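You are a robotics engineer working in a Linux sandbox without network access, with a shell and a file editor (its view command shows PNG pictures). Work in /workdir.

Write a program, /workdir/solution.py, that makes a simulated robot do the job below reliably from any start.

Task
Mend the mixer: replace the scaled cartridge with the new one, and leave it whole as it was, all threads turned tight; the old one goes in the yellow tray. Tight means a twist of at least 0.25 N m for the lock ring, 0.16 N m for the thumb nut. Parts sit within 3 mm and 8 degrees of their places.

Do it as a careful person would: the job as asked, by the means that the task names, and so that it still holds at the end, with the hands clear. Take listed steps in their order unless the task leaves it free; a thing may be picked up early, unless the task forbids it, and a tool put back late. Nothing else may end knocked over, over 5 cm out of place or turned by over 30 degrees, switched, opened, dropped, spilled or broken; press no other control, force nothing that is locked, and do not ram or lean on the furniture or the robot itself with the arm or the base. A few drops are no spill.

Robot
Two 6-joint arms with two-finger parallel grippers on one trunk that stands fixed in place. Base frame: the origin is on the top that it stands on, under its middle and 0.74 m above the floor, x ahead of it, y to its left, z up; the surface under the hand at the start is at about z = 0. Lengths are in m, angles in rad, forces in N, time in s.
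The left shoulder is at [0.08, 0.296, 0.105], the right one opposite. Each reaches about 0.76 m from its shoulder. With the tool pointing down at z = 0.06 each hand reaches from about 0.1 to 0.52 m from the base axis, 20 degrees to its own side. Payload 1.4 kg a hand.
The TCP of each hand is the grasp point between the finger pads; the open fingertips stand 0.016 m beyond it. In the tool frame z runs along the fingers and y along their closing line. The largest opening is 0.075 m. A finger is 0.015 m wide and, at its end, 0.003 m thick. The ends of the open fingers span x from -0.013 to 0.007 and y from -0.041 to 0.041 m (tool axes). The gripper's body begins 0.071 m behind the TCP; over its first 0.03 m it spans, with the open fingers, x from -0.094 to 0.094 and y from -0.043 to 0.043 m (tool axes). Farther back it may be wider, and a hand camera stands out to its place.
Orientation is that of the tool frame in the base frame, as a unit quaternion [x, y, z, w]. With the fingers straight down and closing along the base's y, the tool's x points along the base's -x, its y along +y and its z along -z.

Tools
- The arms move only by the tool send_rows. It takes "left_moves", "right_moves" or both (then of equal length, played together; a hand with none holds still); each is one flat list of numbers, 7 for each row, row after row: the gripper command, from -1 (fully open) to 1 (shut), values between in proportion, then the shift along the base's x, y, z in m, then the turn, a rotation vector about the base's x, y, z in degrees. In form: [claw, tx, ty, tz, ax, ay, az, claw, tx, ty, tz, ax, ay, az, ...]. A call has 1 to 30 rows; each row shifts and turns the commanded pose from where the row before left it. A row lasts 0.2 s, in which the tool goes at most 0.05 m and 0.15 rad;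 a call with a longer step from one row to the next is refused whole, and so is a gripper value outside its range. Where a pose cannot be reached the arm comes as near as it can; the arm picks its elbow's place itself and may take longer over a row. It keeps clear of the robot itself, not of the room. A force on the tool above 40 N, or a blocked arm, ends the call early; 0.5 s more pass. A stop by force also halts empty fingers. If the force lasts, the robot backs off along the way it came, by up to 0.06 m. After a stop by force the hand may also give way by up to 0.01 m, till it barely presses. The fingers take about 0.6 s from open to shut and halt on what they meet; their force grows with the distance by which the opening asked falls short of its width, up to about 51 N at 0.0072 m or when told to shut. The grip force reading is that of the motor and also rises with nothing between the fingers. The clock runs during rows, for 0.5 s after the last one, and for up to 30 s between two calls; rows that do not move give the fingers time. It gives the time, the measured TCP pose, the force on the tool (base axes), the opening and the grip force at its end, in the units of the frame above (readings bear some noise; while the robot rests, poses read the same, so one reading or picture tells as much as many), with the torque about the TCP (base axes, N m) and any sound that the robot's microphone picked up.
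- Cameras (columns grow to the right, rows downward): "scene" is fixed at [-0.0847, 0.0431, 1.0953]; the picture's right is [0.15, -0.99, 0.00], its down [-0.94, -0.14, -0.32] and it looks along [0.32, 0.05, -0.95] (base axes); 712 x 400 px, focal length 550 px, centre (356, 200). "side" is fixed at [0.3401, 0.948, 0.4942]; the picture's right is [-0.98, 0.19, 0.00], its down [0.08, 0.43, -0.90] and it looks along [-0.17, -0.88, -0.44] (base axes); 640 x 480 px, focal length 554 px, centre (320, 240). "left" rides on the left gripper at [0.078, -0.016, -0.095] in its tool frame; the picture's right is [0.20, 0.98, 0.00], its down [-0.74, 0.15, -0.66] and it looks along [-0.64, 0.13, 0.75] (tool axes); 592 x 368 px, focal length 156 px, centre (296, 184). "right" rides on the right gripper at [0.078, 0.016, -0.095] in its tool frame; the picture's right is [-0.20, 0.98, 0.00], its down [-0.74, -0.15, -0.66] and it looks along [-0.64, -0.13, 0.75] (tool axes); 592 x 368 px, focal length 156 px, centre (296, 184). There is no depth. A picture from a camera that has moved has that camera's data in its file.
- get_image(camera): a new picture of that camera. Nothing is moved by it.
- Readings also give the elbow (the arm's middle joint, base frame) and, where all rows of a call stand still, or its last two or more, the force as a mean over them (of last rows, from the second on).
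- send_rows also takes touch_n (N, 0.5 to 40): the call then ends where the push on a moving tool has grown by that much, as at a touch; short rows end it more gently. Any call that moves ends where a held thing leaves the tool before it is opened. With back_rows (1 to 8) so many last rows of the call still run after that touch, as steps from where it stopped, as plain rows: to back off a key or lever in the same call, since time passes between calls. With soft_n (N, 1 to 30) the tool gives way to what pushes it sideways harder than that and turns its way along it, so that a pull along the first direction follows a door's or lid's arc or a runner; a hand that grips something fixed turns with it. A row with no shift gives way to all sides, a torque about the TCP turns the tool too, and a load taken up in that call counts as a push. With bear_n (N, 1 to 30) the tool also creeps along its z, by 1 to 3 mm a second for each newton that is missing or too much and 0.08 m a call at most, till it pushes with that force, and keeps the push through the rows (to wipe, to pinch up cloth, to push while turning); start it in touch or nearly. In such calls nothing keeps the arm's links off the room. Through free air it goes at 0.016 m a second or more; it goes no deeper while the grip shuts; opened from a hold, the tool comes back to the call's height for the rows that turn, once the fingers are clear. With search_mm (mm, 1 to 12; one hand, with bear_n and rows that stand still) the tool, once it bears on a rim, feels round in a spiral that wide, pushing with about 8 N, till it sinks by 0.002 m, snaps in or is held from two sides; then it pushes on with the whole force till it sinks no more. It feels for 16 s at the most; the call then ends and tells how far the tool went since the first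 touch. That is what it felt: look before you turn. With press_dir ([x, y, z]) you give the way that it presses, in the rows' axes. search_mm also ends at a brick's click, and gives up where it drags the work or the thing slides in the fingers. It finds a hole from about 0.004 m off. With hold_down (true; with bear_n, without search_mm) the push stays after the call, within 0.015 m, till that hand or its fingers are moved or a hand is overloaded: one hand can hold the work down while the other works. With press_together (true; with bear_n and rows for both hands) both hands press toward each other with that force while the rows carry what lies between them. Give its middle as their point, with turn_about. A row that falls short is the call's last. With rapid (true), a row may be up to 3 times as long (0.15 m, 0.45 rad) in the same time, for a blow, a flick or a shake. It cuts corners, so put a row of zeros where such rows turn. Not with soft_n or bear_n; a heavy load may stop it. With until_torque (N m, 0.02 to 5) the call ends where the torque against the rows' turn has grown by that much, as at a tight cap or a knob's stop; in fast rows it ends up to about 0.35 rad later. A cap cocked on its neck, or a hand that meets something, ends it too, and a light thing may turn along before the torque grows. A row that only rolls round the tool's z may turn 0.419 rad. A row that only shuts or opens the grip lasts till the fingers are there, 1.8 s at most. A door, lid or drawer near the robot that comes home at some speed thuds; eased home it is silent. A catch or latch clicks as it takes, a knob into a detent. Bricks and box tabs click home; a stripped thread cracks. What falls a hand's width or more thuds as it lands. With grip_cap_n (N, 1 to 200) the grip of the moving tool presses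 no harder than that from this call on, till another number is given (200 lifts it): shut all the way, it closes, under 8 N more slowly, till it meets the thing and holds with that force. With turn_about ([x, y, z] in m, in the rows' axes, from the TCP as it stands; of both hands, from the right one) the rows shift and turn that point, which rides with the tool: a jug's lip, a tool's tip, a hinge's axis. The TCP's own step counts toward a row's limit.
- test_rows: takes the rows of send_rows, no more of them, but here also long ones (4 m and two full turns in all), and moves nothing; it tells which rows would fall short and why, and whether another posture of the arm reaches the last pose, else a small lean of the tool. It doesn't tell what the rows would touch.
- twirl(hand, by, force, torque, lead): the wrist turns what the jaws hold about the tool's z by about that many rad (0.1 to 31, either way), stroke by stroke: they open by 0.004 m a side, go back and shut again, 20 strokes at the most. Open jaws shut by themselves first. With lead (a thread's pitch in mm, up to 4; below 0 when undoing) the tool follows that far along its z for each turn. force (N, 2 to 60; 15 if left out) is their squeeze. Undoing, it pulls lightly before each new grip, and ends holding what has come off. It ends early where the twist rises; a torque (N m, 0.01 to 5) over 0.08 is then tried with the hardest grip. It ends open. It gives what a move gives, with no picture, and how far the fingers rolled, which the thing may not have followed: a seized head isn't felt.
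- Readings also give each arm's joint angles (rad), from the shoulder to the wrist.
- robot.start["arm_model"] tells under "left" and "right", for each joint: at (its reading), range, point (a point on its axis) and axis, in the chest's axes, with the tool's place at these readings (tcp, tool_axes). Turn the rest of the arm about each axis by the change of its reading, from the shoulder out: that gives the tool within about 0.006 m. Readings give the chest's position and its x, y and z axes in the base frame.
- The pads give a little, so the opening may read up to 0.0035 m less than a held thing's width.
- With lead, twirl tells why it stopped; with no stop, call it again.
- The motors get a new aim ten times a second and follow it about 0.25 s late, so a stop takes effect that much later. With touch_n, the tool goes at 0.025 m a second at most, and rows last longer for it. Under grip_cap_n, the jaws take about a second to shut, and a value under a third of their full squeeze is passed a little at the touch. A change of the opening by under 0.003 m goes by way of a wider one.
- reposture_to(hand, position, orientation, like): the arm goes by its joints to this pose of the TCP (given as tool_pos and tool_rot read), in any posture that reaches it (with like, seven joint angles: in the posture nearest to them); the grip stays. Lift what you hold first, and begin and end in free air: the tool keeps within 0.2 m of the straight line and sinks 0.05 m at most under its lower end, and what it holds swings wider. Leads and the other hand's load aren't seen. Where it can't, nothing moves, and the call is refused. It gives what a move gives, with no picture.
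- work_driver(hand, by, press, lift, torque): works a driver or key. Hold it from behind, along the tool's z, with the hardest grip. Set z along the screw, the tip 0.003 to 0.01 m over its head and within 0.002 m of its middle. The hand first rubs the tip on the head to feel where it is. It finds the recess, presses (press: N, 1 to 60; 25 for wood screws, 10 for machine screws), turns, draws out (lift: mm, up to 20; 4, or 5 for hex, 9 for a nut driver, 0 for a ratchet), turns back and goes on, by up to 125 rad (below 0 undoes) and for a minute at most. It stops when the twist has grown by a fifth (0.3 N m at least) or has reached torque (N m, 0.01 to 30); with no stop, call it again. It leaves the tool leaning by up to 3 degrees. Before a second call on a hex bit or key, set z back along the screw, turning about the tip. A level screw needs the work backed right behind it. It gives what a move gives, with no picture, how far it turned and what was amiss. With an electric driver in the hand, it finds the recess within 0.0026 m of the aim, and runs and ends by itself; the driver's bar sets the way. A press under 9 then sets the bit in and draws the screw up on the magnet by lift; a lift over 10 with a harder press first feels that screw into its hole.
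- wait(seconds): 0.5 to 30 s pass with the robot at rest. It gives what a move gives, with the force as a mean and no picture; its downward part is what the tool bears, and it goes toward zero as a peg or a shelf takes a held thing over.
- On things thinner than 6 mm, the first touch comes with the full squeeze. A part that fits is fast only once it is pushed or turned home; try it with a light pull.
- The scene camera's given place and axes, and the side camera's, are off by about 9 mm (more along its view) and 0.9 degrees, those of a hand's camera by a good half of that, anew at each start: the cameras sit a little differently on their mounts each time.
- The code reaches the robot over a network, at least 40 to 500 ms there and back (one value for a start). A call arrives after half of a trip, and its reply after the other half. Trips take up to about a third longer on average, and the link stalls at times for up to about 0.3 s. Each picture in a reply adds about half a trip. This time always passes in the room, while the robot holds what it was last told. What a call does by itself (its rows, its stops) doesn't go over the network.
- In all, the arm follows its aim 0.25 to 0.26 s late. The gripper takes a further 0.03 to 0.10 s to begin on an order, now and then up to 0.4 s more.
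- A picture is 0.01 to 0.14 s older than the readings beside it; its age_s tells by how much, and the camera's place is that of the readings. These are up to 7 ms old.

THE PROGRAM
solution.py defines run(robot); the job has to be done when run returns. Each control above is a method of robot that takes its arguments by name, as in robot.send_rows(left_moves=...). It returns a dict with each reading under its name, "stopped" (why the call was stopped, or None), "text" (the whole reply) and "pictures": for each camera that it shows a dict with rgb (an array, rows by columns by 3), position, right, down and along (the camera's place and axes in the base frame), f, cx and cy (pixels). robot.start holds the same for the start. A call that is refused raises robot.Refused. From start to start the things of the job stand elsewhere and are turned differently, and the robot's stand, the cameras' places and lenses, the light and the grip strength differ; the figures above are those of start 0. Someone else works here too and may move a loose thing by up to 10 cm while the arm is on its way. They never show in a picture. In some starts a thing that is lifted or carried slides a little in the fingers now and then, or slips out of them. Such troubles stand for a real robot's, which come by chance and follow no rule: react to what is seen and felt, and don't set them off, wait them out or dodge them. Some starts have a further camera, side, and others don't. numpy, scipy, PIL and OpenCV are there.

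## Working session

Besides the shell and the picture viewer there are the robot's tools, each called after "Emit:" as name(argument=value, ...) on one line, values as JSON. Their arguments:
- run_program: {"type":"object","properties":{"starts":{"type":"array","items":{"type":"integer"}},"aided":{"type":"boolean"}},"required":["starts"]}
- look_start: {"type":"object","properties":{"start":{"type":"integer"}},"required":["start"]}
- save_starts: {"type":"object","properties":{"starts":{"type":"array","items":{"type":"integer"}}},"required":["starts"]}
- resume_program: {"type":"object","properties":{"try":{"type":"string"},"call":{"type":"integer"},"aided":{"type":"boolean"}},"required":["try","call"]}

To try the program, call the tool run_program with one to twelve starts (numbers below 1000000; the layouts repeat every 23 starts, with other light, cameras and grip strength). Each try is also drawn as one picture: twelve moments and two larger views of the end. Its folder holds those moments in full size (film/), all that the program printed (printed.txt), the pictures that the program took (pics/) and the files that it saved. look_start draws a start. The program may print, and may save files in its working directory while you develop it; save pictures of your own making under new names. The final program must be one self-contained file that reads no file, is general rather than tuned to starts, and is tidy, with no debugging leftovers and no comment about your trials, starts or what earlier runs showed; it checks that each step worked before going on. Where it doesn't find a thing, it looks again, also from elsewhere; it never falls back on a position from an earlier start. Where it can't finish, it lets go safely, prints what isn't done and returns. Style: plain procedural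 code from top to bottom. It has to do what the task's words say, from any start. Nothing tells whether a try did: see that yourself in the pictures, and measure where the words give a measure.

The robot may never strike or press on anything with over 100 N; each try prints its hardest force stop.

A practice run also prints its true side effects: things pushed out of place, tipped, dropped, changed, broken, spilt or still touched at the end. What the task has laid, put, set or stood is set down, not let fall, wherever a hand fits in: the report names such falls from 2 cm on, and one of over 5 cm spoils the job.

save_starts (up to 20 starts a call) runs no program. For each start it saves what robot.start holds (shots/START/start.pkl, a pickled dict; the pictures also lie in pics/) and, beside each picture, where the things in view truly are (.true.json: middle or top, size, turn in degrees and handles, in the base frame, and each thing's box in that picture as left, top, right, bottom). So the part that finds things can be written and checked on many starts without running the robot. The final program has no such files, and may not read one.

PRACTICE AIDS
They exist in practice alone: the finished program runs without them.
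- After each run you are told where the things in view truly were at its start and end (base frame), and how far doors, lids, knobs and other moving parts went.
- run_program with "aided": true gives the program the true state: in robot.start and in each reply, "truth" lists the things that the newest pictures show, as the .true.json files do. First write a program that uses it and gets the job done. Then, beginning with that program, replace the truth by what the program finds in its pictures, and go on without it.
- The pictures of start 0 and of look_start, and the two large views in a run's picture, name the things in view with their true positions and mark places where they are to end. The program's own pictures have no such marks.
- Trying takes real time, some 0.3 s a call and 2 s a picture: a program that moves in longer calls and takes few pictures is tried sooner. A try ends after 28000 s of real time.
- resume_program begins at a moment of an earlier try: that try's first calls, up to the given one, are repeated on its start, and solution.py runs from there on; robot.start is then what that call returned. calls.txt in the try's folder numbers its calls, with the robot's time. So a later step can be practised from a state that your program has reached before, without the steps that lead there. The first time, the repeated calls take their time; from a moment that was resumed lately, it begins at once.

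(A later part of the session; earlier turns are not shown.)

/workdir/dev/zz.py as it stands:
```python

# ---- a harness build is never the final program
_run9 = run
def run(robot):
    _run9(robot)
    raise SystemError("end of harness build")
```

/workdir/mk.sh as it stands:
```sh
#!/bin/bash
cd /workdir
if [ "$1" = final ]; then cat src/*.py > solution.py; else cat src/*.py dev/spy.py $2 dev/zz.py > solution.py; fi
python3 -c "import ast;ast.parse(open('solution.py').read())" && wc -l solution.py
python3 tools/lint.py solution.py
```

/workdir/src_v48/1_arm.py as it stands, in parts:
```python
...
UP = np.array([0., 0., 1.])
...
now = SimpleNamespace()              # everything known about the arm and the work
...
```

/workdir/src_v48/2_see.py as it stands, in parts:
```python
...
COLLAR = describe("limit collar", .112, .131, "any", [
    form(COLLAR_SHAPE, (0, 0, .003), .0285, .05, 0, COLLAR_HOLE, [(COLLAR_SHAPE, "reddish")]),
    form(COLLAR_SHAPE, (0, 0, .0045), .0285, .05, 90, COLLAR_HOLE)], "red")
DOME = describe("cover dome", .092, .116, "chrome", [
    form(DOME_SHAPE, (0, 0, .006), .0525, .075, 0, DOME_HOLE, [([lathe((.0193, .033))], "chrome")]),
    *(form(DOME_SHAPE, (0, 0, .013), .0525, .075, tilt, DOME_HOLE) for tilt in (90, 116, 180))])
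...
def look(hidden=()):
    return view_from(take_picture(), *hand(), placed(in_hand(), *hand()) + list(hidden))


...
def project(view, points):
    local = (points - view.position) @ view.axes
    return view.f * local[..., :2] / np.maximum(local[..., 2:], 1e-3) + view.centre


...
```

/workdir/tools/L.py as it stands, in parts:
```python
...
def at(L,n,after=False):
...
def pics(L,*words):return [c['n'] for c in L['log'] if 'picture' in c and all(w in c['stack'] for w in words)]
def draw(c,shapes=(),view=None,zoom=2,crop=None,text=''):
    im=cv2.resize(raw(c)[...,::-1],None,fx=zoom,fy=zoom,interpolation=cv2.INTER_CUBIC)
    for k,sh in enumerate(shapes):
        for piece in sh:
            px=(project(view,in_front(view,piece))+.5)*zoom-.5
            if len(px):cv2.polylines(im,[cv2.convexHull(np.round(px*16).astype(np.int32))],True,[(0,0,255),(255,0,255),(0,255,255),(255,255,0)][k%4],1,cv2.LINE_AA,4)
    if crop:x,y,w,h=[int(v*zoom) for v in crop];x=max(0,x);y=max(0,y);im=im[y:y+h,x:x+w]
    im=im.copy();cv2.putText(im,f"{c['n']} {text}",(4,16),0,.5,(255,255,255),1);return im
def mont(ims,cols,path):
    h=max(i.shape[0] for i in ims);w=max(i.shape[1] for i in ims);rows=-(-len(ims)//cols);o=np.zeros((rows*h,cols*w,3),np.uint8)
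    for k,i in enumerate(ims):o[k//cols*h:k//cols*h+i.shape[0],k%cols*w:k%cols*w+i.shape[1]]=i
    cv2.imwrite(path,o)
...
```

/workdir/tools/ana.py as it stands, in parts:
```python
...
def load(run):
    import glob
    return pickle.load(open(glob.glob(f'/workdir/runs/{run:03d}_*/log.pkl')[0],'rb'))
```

View /workdir/v/m49.png

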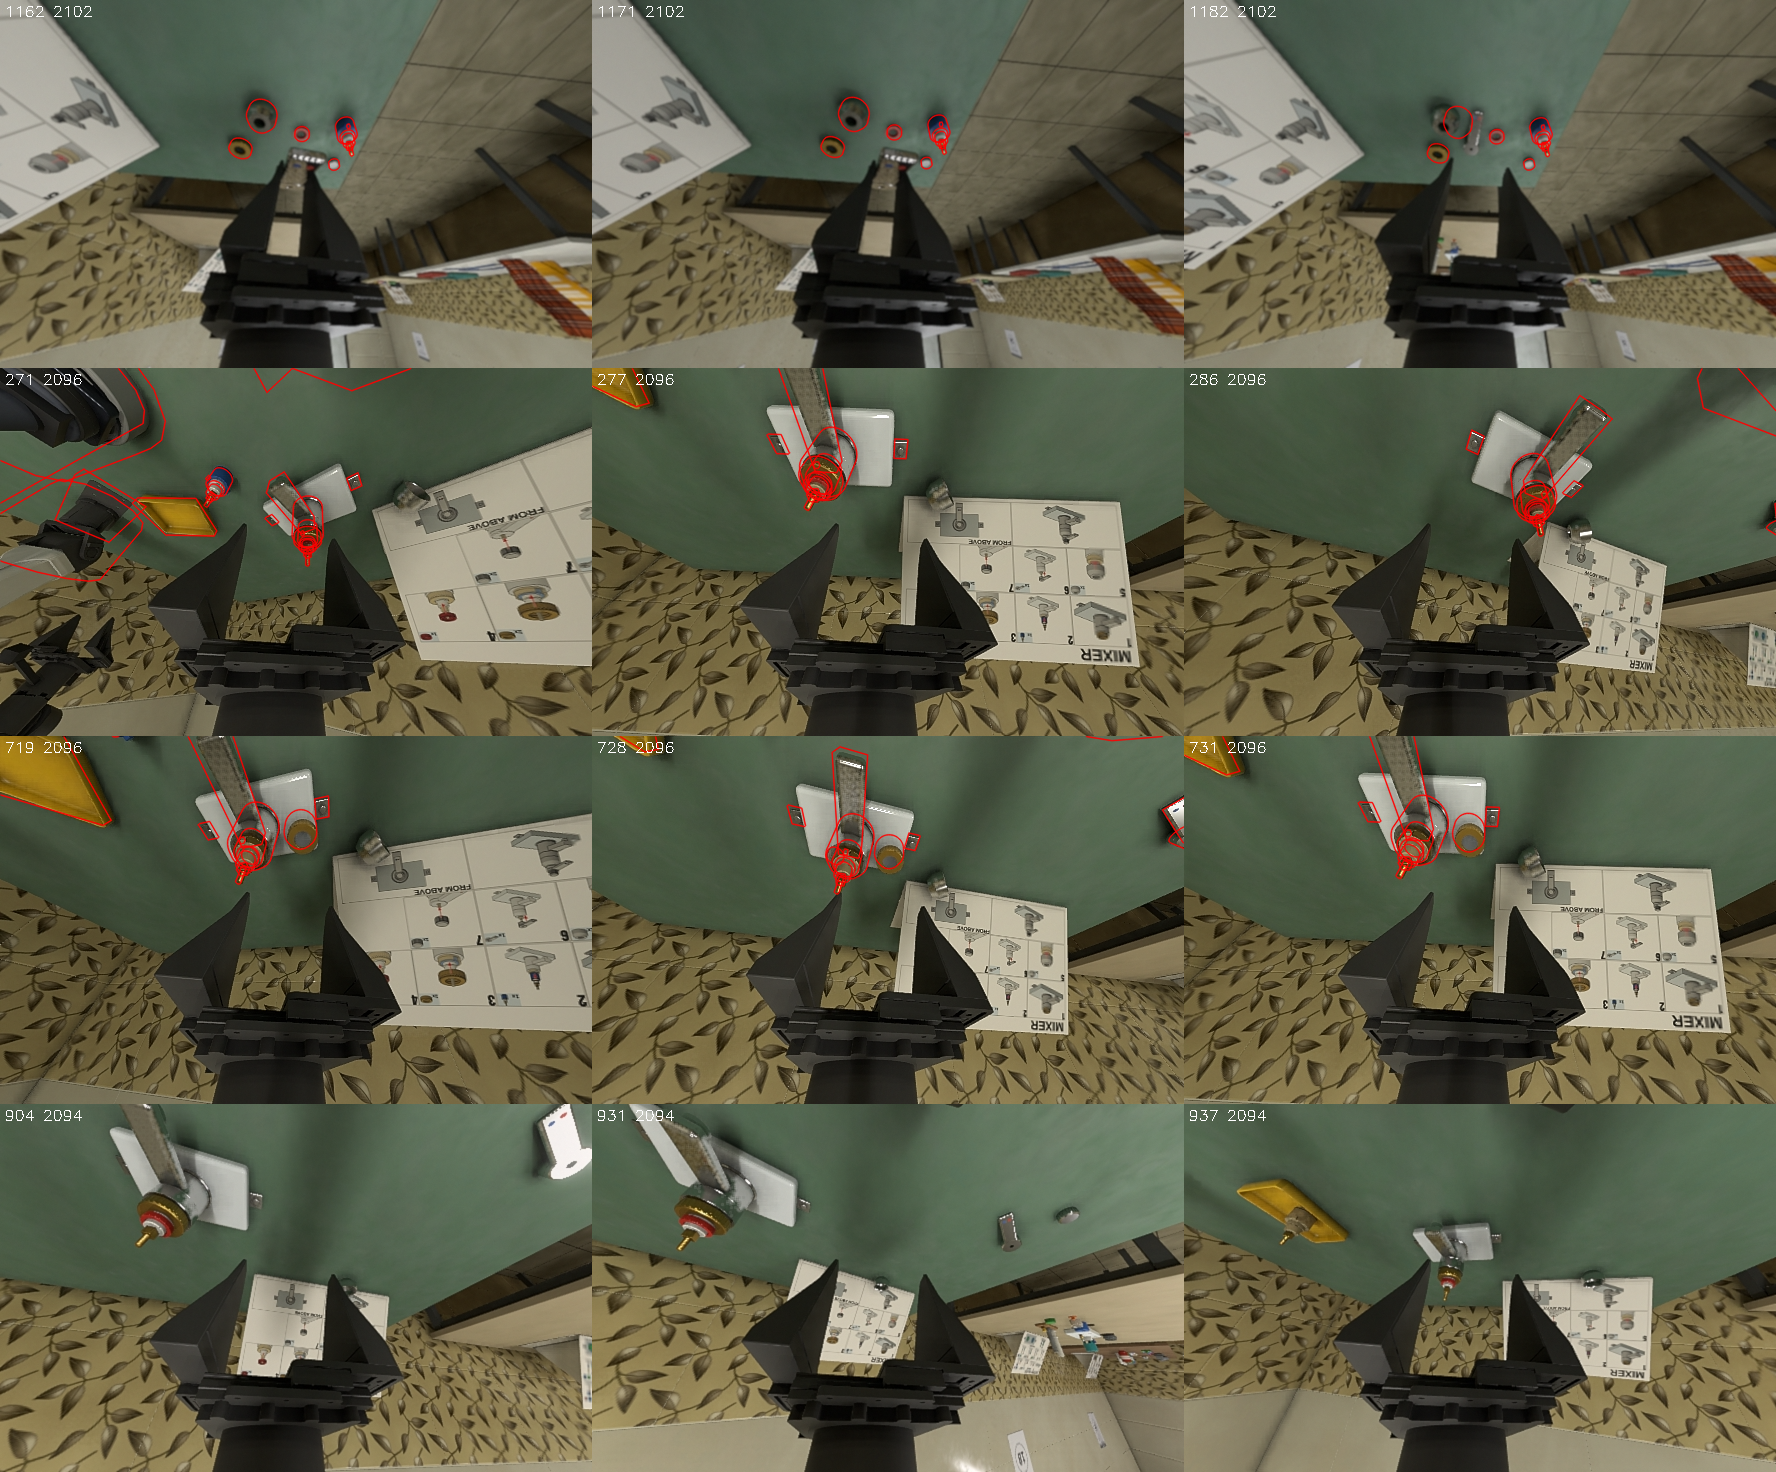

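```bash
cd /workdir; ls runs/048_start3039/pics | head -4; ls shots | head; cat start0/pics/000_scene.json | head -c 1500; ls shots/*/pics | head; for f in $(ls shots/*/pics/*scene.true.json | head -1); do python3 -c "
import json;print(*json.load(open('$f')) if isinstance(json.load(open('$f')),list) else [json.load(open('$f'))],sep='\n')"; done
```

```text
000_left.json
000_left.png
000_right.json
000_right.png
0
1
10
11
12
13
14
15
16
17
{"position": [-0.0847, 0.0431, 1.0953], "right": [0.1461, -0.9893, 0.0], "down": [-0.9378, -0.1385, -0.3185], "along": [0.315, 0.0465, -0.9479], "f": 549.5, "cx": 356.0, "cy": 200.0, "age_s": 0.073}shots/0/pics:
000_left.json
000_left.png
000_left.true.json
000_right.json
000_right.png
000_right.true.json
000_scene.json
000_scene.png
000_scene.true.json
{'time_s': 0.0, 'things': [{'name': 'new cartridge', 'centre': [0.136, 0.072, 0.043], 'size': [0.034, 0.037, 0.086], 'yaw': 43.0, 'tilt': 0, 'foot_top_z': [0.0, 0.086], 'box': [356, 257, 374, 278]}, {'name': 'mixer handle', 'centre': [0.208, 0.2, 0.136], 'size': [0.032, 0.096, 0.02], 'yaw': -90.0, 'tilt': 0, 'foot_top_z': [0.126, 0.146], 'box': [291, 179, 315, 230]}, {'name': 'cover dome', 'centre': [0.24, 0.2, 0.109], 'size': [0.053, 0.053, 0.033], 'yaw': -90.0, 'tilt': 0, 'foot_top_z': [0.092, 0.125], 'box': [292, 179, 322, 209]}, {'name': 'thumb nut', 'centre': [0.24, 0.2, 0.154], 'size': [0.025, 0.025, 0.016], 'yaw': -90.0, 'tilt': 0, 'foot_top_z': [0.146, 0.162], 'box': [297, 177, 312, 193]}, {'name': 'yellow tray', 'top': [0.35, 0.03, 0.004], 'size': [0.124, 0.094], 'yaw': -160.0}, {'name': 'leaflet', 'centre': [0.476, 0.382, 0.133], 'size': [0.42, 0.193, 0.265], 'yaw': -74.0, 'tilt': 0, 'foot_top_z': [0.0, 0.265], 'box': [102, 0, 349, 148]}, {'name': 'scrap tray', 'centre': [0.35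, 0.03, 0.013], 'size': [0.13, 0.1, 0.025], 'yaw': -160.0, 'tilt': 0, 'foot_top_z': [0.0, 0.025], 'box': [372, 137, 431, 204]}]}
```

```bash
cd /workdir && cat > /tmp/c.py <<'E'
exec(open('/workdir/tools/L.py').read())
ims=[]
L=load('049_start2097')
for part in (COLLAR,DOME):
    k=0
    for n in pics(L,'put_on','look_at'):
        at(L,n)
        if len(now.fitted)!=(2 if part is COLLAR else 3) or not part.place: continue
        v=look();c=project(v,part.place[0]+UP*.008)
        ims.append(draw(L['by'][n],zoom=4,crop=(c[0]-45,c[1]-45,90,90),text=part.name));k+=1
        if k==5:break
mont(ims,5,'/workdir/v/m50.png')
L=load('049_start2096')
best=[]
for n in pics(L,'find'):
    if 260<n<320:
        at(L,n);v=look();best.append((np.linalg.norm(project(v,np.array([.463,.473,.133]))-[296,150]),n))
print(sorted(best)[:4])
mont([cv2.rotate(draw(L['by'][n],zoom=3,crop=(280,90,312,230)),cv2.ROTATE_180) for n in (719,731)],2,'/workdir/v/m51.png')
E
python3 /tmp/c.py
```

```text
[(np.float64(51.06769487434647), 307), (np.float64(69.57571523153078), 304), (np.float64(82.67854361084726), 268), (np.float64(89.56148588390721), 289)]
```

View /workdir/v/m50.png

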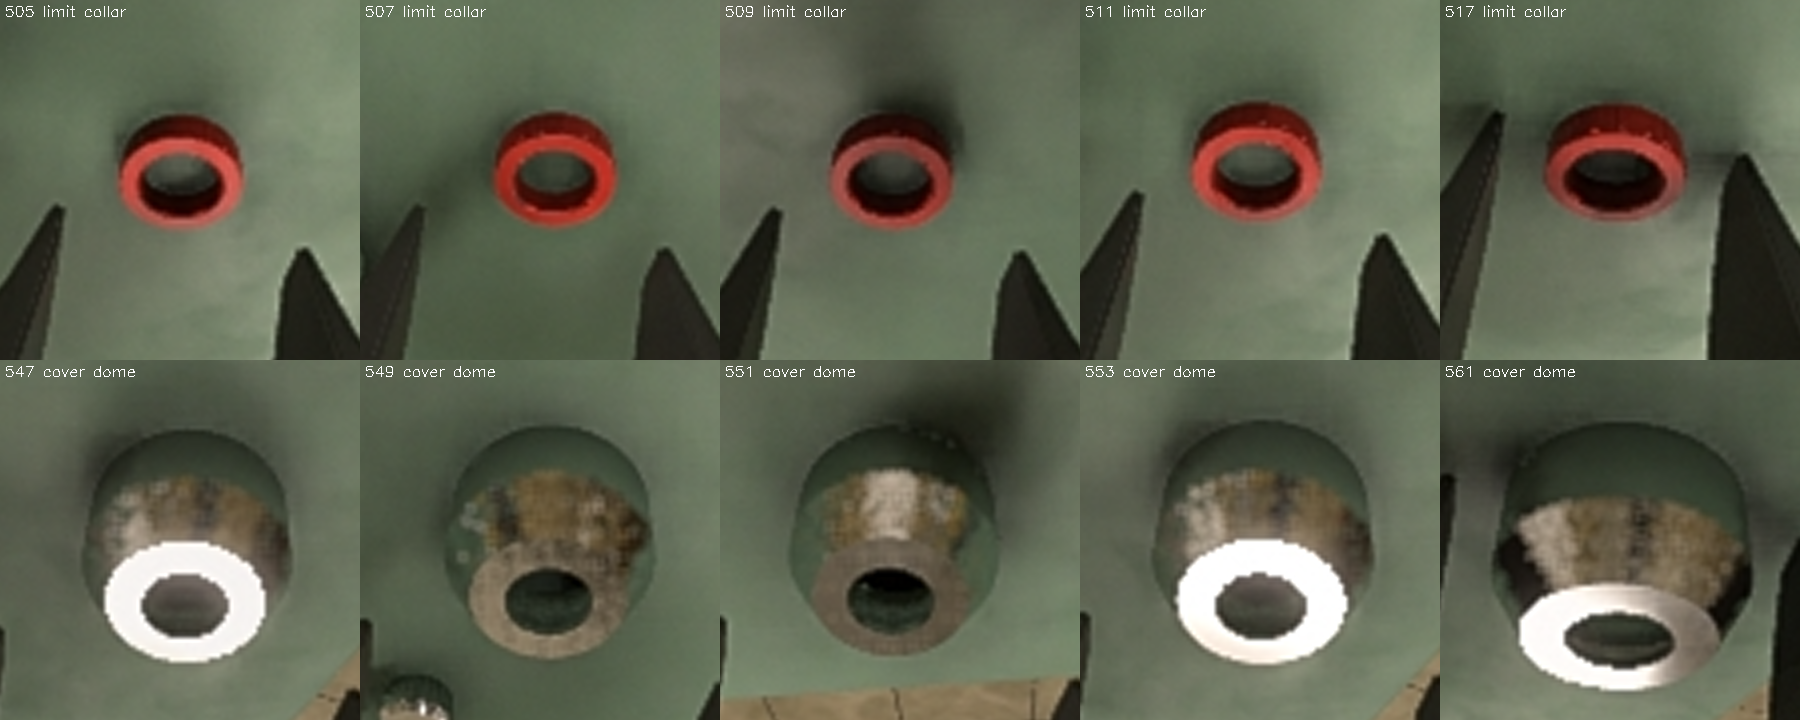

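View /workdir/v/m51.png

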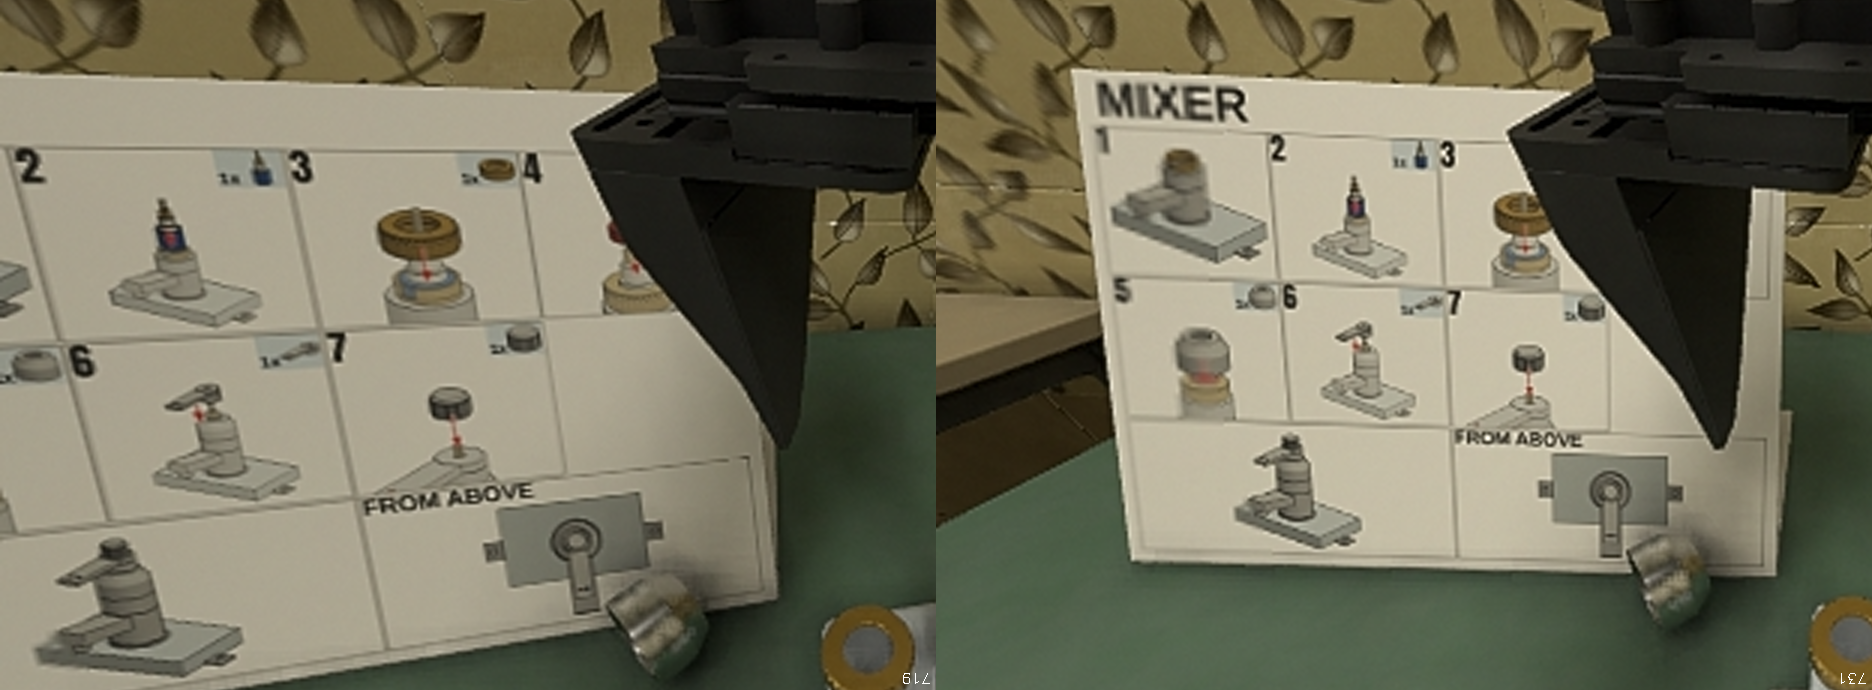

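```bash
cd /workdir && ./mk.sh final && cmp solution.py final_v48.py && cmp solution.py runs/048_start3036/solution.py && echo identical; grep -n -i "open(\|pickle\|truth\|debug\|TODO\|trial\|harness" solution.py
```

```text
1651 solution.py
undefined: [] unused: []
identical
```

Emit:
run_program(starts=[3048,3049,3050,3051,3052,3053,3054,3055,3056,3057,3058,3059])

```text
start 3048: the program ran to its end; ended at 1475 s after 737 calls; force stops 0; side effects: none; picture: runs/050_start3048/film.png
truly, at the start (base frame, m): new cartridge middle [0.245, -0.127, 0.043], turned 129.0 degrees; mixer handle middle [0.308, 0.15, 0.136], turned -90.0 degrees; cover dome middle [0.34, 0.15, 0.109], turned -90.0 degrees; thumb nut middle [0.34, 0.15, 0.154], turned -90.0 degrees; yellow tray top [0.387, -0.093, 0.004], turned -106.0 degrees; leaflet middle [0.57, 0.364, 0.133], turned -94.0 degrees; scrap tray middle [0.387, -0.093, 0.013], turned -106.0 degrees
truly, at the end (base frame, m): new cartridge middle [0.338, 0.149, 0.113], turned -89.0 degrees; mixer handle middle [0.308, 0.149, 0.136], turned -89.0 degrees; cover dome middle [0.34, 0.15, 0.109], turned -90.0 degrees; thumb nut middle [0.34, 0.15, 0.154], turned -22.0 degrees; scaled cartridge middle [0.395, -0.089, 0.047], turned -110.0 degrees; yellow tray top [0.387, -0.093, 0.004], turned -106.0 degrees
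The mixer is mended.

start 3049: the program ran to its end; ended at 1243 s after 776 calls; force stops 0; side effects: none; picture: runs/050_start3049/film.png
truly, at the start (base frame, m): new cartridge middle [0.224, 0.08, 0.043], turned -60.0 degrees; mixer handle middle [0.308, 0.15, 0.136], turned -90.0 degrees; cover dome middle [0.34, 0.15, 0.109], turned -90.0 degrees; thumb nut middle [0.34, 0.15, 0.154], turned -90.0 degrees; yellow tray top [0.233, -0.097, 0.004], turned -88.0 degrees; scrap tray middle [0.233, -0.097, 0.013], turned -88.0 degrees; leaflet middle [0.495, 0.545, 0.133], turned -92.0 degrees
truly, at the end (base frame, m): new cartridge middle [0.339, 0.15, 0.113], turned -92.0 degrees; mixer handle middle [0.309, 0.151, 0.136], turned -93.0 degrees; cover dome middle [0.34, 0.15, 0.109], turned -91.0 degrees; thumb nut middle [0.34, 0.15, 0.154], turned 43.0 degrees; scaled cartridge middle [0.232, -0.096, 0.047], turned -129.0 degrees; leaflet middle [0.495, 0.545, 0.133], turned -92.0 degrees; scrap tray middle [0.233, -0.097, 0.013], turned -88.0 degrees
Mishap: the thumb nut slipped out of the fingers.
The mixer is mended.

start 3050: the program ran to its end; ended at 1665 s after 890 calls; force stops 0; side effects: none; picture: runs/050_start3050/film.png
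truly, at the start (base frame, m): new cartridge middle [0.199, 0.108, 0.043], turned -35.0 degrees; mixer handle middle [0.308, 0.15, 0.136], turned -90.0 degrees; cover dome middle [0.34, 0.15, 0.109], turned -90.0 degrees; thumb nut middle [0.34, 0.15, 0.154], turned -90.0 degrees; yellow tray top [0.177, -0.081, 0.004], turned -177.0 degrees; leaflet middle [0.544, 0.506, 0.133], turned -106.0 degrees; scrap tray middle [0.177, -0.081, 0.013], turned -177.0 degrees
truly, at the end (base frame, m): new cartridge middle [0.339, 0.15, 0.113], turned -86.0 degrees; mixer handle middle [0.309, 0.148, 0.136], turned -86.0 degrees; cover dome middle [0.34, 0.15, 0.109], turned -94.0 degrees; thumb nut middle [0.34, 0.15, 0.154], turned -14.0 degrees; scaled cartridge middle [0.175, -0.079, 0.047], turned -135.0 degrees; leaflet middle [0.544, 0.506, 0.133], turned -106.0 degrees; scrap tray middle [0.177, -0.081, 0.013], turned -177.0 degrees
Mishap: the lock ring slipped out of the fingers.
Mishap: the thumb nut slipped out of the fingers.
The mixer is mended.

start 3051: the program ran to its end; ended at 1430 s after 709 calls; force stops 0; side effects: none; picture: runs/050_start3051/film.png
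truly, at the start (base frame, m): new cartridge middle [0.192, 0.104, 0.043], turned 73.0 degrees; mixer handle middle [0.308, 0.15, 0.136], turned -90.0 degrees; cover dome middle [0.34, 0.15, 0.109], turned -90.0 degrees; thumb nut middle [0.34, 0.15, 0.154], turned -90.0 degrees; yellow tray top [0.336, -0.122, 0.004], turned -89.0 degrees; scrap tray middle [0.336, -0.122, 0.013], turned -89.0 degrees; leaflet middle [0.656, 0.384, 0.133], turned -94.0 degrees
truly, at the end (base frame, m): new cartridge middle [0.338, 0.15, 0.113], turned -91.0 degrees; mixer handle middle [0.308, 0.151, 0.136], turned -92.0 degrees; cover dome middle [0.34, 0.15, 0.109], turned -90.0 degrees; thumb nut middle [0.34, 0.15, 0.154], turned -21.0 degrees; scaled cartridge middle [0.345, -0.124, 0.047], turned -117.0 degrees; yellow tray top [0.336, -0.122, 0.004], turned -89.0 degrees; scrap tray middle [0.336, -0.122, 0.013], turned -89.0 degrees
The mixer is mended.

start 3052: the program ran to its end; ended at 1330 s after 708 calls; force stops 0; side effects: none; picture: runs/050_start3052/film.png
truly, at the start (base frame, m): new cartridge middle [0.225, 0.051, 0.043], turned 17.0 degrees; mixer handle middle [0.308, 0.15, 0.136], turned -90.0 degrees; cover dome middle [0.34, 0.15, 0.109], turned -90.0 degrees; thumb nut middle [0.34, 0.15, 0.154], turned -90.0 degrees; yellow tray top [0.245, -0.128, 0.004], turned 111.0 degrees; scrap tray middle [0.245, -0.128, 0.013], turned 111.0 degrees; leaflet middle [0.652, 0.427, 0.133], turned -90.0 degrees
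truly, at the end (base frame, m): new cartridge middle [0.338, 0.15, 0.113], turned -88.0 degrees; mixer handle middle [0.308, 0.149, 0.136], turned -88.0 degrees; cover dome middle [0.34, 0.15, 0.109], turned -92.0 degrees; thumb nut middle [0.34, 0.15, 0.154], turned -18.0 degrees; scaled cartridge middle [0.247, -0.125, 0.047], turned -128.0 degrees; yellow tray top [0.245, -0.128, 0.004], turned 111.0 degrees; scrap tray middle [0.245, -0.128, 0.013], turned 111.0 degrees
The mixer is mended.

start 3053: the program ran to its end; ended at 1243 s after 741 calls; force stops 0; side effects: none; picture: runs/050_start3053/film.png
truly, at the start (base frame, m): new cartridge middle [0.244, 0.122, 0.043], turned -11.0 degrees; mixer handle middle [0.308, 0.15, 0.136], turned -90.0 degrees; cover dome middle [0.34, 0.15, 0.109], turned -90.0 degrees; thumb nut middle [0.34, 0.15, 0.154], turned -90.0 degrees; yellow tray top [0.29, -0.178, 0.004], turned -92.0 degrees; scrap tray middle [0.29, -0.178, 0.013], turned -92.0 degrees; leaflet middle [0.631, 0.365, 0.133], turned -86.0 degrees
truly, at the end (base frame, m): new cartridge middle [0.339, 0.15, 0.113], turned -88.0 degrees; mixer handle middle [0.309, 0.149, 0.136], turned -89.0 degrees; cover dome middle [0.34, 0.15, 0.109], turned -91.0 degrees; thumb nut middle [0.34, 0.15, 0.154], turned -26.0 degrees; scaled cartridge middle [0.295, -0.174, 0.047], turned -125.0 degrees; yellow tray top [0.29, -0.178, 0.004], turned -92.0 degrees; scrap tray middle [0.29, -0.178, 0.013], turned -92.0 degrees
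The mixer is mended.

start 3054: the program ran to its end; ended at 2421 s after 1347 calls; force stops 0; side effects: none; picture: runs/050_start3054/film.png
truly, at the start (base frame, m): new cartridge middle [0.229, 0.058, 0.043], turned 152.0 degrees; mixer handle middle [0.308, 0.15, 0.136], turned -90.0 degrees; cover dome middle [0.34, 0.15, 0.109], turned -90.0 degrees; thumb nut middle [0.34, 0.15, 0.154], turned -90.0 degrees; yellow tray top [0.338, -0.129, 0.004], turned -96.0 degrees; scrap tray middle [0.338, -0.129, 0.013], turned -96.0 degrees; leaflet middle [0.608, 0.369, 0.133], turned -106.0 degrees
truly, at the end (base frame, m): new cartridge middle [0.338, 0.15, 0.113], turned -91.0 degrees; mixer handle middle [0.308, 0.15, 0.136], turned -91.0 degrees; cover dome middle [0.34, 0.15, 0.109], turned -163.0 degrees; thumb nut middle [0.34, 0.15, 0.154], turned -21.0 degrees; scaled cartridge middle [0.341, -0.132, 0.047], turned -118.0 degrees; yellow tray top [0.338, -0.129, 0.004], turned -96.0 degrees; scrap tray middle [0.338, -0.129, 0.013], turned -96.0 degrees
Mishap: the cover dome cannot be picked up.
Mishap: the cover dome cannot be picked up.
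Mishap: the cover dome cannot be picked up.
The mixer is mended.

start 3055: the program ran to its end; ended at 1506 s after 779 calls; force stops 0; side effects: none; picture: runs/050_start3055/film.png
truly, at the start (base frame, m): new cartridge middle [0.188, -0.01, 0.043], turned 117.0 degrees; mixer handle middle [0.308, 0.15, 0.136], turned -90.0 degrees; cover dome middle [0.34, 0.15, 0.109], turned -90.0 degrees; thumb nut middle [0.34, 0.15, 0.154], turned -90.0 degrees; yellow tray top [0.26, -0.167, 0.004], turned -58.0 degrees; scrap tray middle [0.26, -0.167, 0.013], turned -58.0 degrees; leaflet middle [0.607, 0.407, 0.133], turned -79.0 degrees
truly, at the end (base frame, m): mixer handle middle [0.309, 0.151, 0.136], turned -93.0 degrees; cover dome middle [0.34, 0.15, 0.109], turned -93.0 degrees; thumb nut middle [0.34, 0.15, 0.154], turned -24.0 degrees; scaled cartridge middle [0.254, -0.158, 0.047], turned -129.0 degrees; yellow tray top [0.26, -0.167, 0.004], turned -58.0 degrees; scrap tray middle [0.26, -0.167, 0.013], turned -58.0 degrees
The mixer is mended.

start 3056: the program ran to its end; ended at 1284 s after 751 calls; force stops 0; side effects: none; picture: runs/050_start3056/film.png
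truly, at the start (base frame, m): new cartridge middle [0.191, -0.061, 0.043], turned -66.0 degrees; mixer handle middle [0.308, 0.15, 0.136], turned -90.0 degrees; cover dome middle [0.34, 0.15, 0.109], turned -90.0 degrees; thumb nut middle [0.34, 0.15, 0.154], turned -90.0 degrees; yellow tray top [0.356, -0.067, 0.004], turned -129.0 degrees; leaflet middle [0.569, 0.373, 0.133], turned -86.0 degrees; scrap tray middle [0.356, -0.067, 0.013], turned -129.0 degrees
truly, at the end (base frame, m): new cartridge middle [0.338, 0.15, 0.113], turned -90.0 degrees; mixer handle middle [0.308, 0.15, 0.136], turned -90.0 degrees; cover dome middle [0.34, 0.15, 0.109], turned -90.0 degrees; thumb nut middle [0.34, 0.15, 0.154], turned -30.0 degrees; scaled cartridge middle [0.355, -0.065, 0.047], turned -113.0 degrees; yellow tray top [0.356, -0.067, 0.004], turned -129.0 degrees
The mixer is mended.

start 3057: the program ran to its end; ended at 1318 s after 708 calls; force stops 0; side effects: none; picture: runs/050_start3057/film.png
truly, at the start (base frame, m): new cartridge middle [0.2, -0.112, 0.043], turned -21.0 degrees; mixer handle middle [0.208, 0.1, 0.136], turned -90.0 degrees; cover dome middle [0.24, 0.1, 0.109], turned -90.0 degrees; thumb nut middle [0.24, 0.1, 0.154], turned -90.0 degrees; yellow tray top [0.367, -0.223, 0.004], turned -64.0 degrees; scrap tray middle [0.367, -0.223, 0.013], turned -64.0 degrees; leaflet middle [0.448, 0.475, 0.133], turned -88.0 degrees
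truly, at the end (base frame, m): new cartridge middle [0.239, 0.1, 0.113], turned -86.0 degrees; mixer handle middle [0.209, 0.098, 0.136], turned -87.0 degrees; cover dome middle [0.24, 0.1, 0.109], turned -95.0 degrees; thumb nut middle [0.24, 0.1, 0.154], turned -20.0 degrees; scaled cartridge middle [0.368, -0.211, 0.047], turned -101.0 degrees; yellow tray top [0.367, -0.223, 0.004], turned -64.0 degrees; leaflet middle [0.448, 0.475, 0.133], turned -88.0 degrees; scrap tray middle [0.367, -0.223, 0.013], turned -64.0 degrees
The mixer is mended.

start 3058: the program ran to its end; ended at 1233 s after 740 calls; force stops 0; side effects: none; picture: runs/050_start3058/film.png
truly, at the start (base frame, m): new cartridge middle [0.234, -0.081, 0.043], turned -74.0 degrees; mixer handle middle [0.208, 0.1, 0.136], turned -90.0 degrees; cover dome middle [0.24, 0.1, 0.109], turned -90.0 degrees; thumb nut middle [0.24, 0.1, 0.154], turned -90.0 degrees; yellow tray top [0.361, -0.145, 0.004], turned -54.0 degrees; scrap tray middle [0.361, -0.145, 0.013], turned -54.0 degrees; leaflet middle [0.408, 0.455, 0.133], turned -84.0 degrees
truly, at the end (base frame, m): new cartridge middle [0.238, 0.1, 0.113], turned -90.0 degrees; mixer handle middle [0.208, 0.101, 0.136], turned -90.0 degrees; cover dome middle [0.24, 0.1, 0.109], turned -89.0 degrees; thumb nut middle [0.24, 0.1, 0.154], turned -25.0 degrees; scaled cartridge middle [0.366, -0.148, 0.047], turned -97.0 degrees; yellow tray top [0.361, -0.145, 0.004], turned -54.0 degrees; leaflet middle [0.408, 0.455, 0.133], turned -84.0 degrees; scrap tray middle [0.361, -0.145, 0.013], turned -54.0 degrees
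The mixer is mended.

start 3059: the program ran to its end; ended at 1470 s after 881 calls; force stops 0; side effects: none; picture: runs/050_start3059/film.png
truly, at the start (base frame, m): new cartridge middle [0.136, 0.072, 0.043], turned 43.0 degrees; mixer handle middle [0.208, 0.2, 0.136], turned -90.0 degrees; cover dome middle [0.24, 0.2, 0.109], turned -90.0 degrees; thumb nut middle [0.24, 0.2, 0.154], turned -90.0 degrees; yellow tray top [0.35, 0.03, 0.004], turned -160.0 degrees; leaflet middle [0.476, 0.382, 0.133], turned -74.0 degrees; scrap tray middle [0.35, 0.03, 0.013], turned -160.0 degrees
truly, at the end (base frame, m): new cartridge middle [0.238, 0.2, 0.113], turned -89.0 degrees; mixer handle middle [0.208, 0.2, 0.136], turned -90.0 degrees; cover dome middle [0.24, 0.2, 0.109], turned -94.0 degrees; thumb nut middle [0.24, 0.2, 0.154], turned -18.0 degrees; scaled cartridge middle [0.354, 0.031, 0.047], turned -102.0 degrees; yellow tray top [0.35, 0.03, 0.004], turned -160.0 degrees; leaflet middle [0.476, 0.382, 0.133], turned -74.0 degrees
Mishap: the handle does not go into its place.
The mixer is mended.
```

```bash
cd /workdir; ls runs/050_start3054/pics | wc -l; cat runs/050_start3054/pics/150_left.json; echo; python3 - <<'E'
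import json,glob,numpy as np
fs=sorted(glob.glob('/workdir/runs/050_start3054/pics/*_left.json'))
out=[]
for f in fs:
    d=json.load(open(f));out.append('%s:%s'%(f.split('/')[-1][:3],','.join('%d'%(1000*v) for v in d['position'])))
print(' '.join(out[100:330]))
E
```

```text
564

135:251,91,238 136:251,90,238 137:251,89,239 138:251,90,238 138:250,89,239 139:251,89,238 139:234,141,237 141:207,134,275 141:207,134,275 141:315,249,244 149:316,247,244 157:99,456,277 172:202,135,241 173:202,135,241 176:202,131,212 178:202,131,212 186:98,455,277 200:244,185,213 202:242,185,184 208:99,455,278 212:60,459,278 226:243,185,230 228:244,185,201 230:243,184,201 238:99,454,277 253:244,185,204 256:361,247,189 262:362,246,188 268:362,247,189 272:361,247,190 278:362,247,190 285:362,247,191 292:362,247,192 302:99,455,278 305:59,459,278 308:149,434,276 321:149,164,277 325:234,191,217 327:234,190,187 329:234,191,187 336:254,-20,159 340:267,-47,158 350:138,168,277 353:142,108,193 356:234,156,194 358:135,5,196 360:214,154,190 363:221,153,136 368:247,95,275 370:249,92,264 372:249,92,241 374:248,92,241 390:72,448,277 393:57,635,130 395:-38,673,137 398:140,694,127 400:58,632,121 409:59,632,97 415:274,64,277 417:278,60,264 421:282,57,214 423:280,57,212 436:280,56,191 445:282,58,188 452:282,58,188 460:283,58,185 467:283,58,185 475:282,57,185 485:234,141,185 496:72,448,279 499:63,541,121 501:-33,579,128 503:144,605,122 506:62,542,113 512:62,541,90 517:242,186,276 519:242,185,262 522:240,187,220 524:241,186,219 526:241,186,220 540:102,443,277 543:130,626,148 545:42,681,150 547:222,673,147 552:101,444,277 555:120,678,147 557:32,734,155 559:212,725,145 561:118,685,138 570:116,683,95 575:99,455,278 587:88,446,278 590:94,472,144 592:-1,512,148 594:176,534,145 596:94,475,134 603:94,473,91 608:99,454,279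 622:87,446,278 625:94,473,144 627:-2,513,150 629:176,535,144 631:94,475,134 638:95,474,92 643:98,455,278 656:87,446,278 659:93,472,143 661:-3,511,149 663:175,534,144 665:93,476,134 672:94,474,92 677:98,454,278 692:87,446,278 695:94,468,166 697:-1,508,172 699:177,531,166 704:87,446,278 707:92,473,143 710:-3,512,149 712:174,534,143 714:93,473,134 721:94,473,92 726:98,454,278 739:87,446,278 742:93,470,143 744:-2,510,149 746:175,534,144 749:93,474,133 755:94,472,92 760:98,455,279 773:87,446,278 776:93,472,144 778:-2,511,149 780:175,532,145 782:94,473,135 789:94,472,91 795:98,454,278 808:87,446,279 811:93,472,143 813:-2,510,149 815:175,534,144 817:93,475,134 823:93,473,91 828:99,455,279 842:86,446,278 845:91,474,143 847:-4,513,149 849:175,537,144 851:93,476,134 857:94,474,92 862:99,455,278 877:87,446,278 880:94,472,166 882:0,511,171 884:177,534,167 890:87,445,279 893:95,473,144 895:0,511,150 897:178,535,143 899:96,475,134 905:95,473,91 910:99,455,278 923:87,446,278 926:92,474,143 928:-3,511,150 930:174,536,144 932:93,475,134 940:94,474,93 945:98,455,278 959:87,446,279 962:93,470,143 964:-2,510,149 966:175,534,143 968:93,474,133 974:93,473,92 979:99,454,278 993:87,446,278 996:94,473,144 998:-1,512,149cat: runs/050_start3054/pics/150_left.json: No such file or directory
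```

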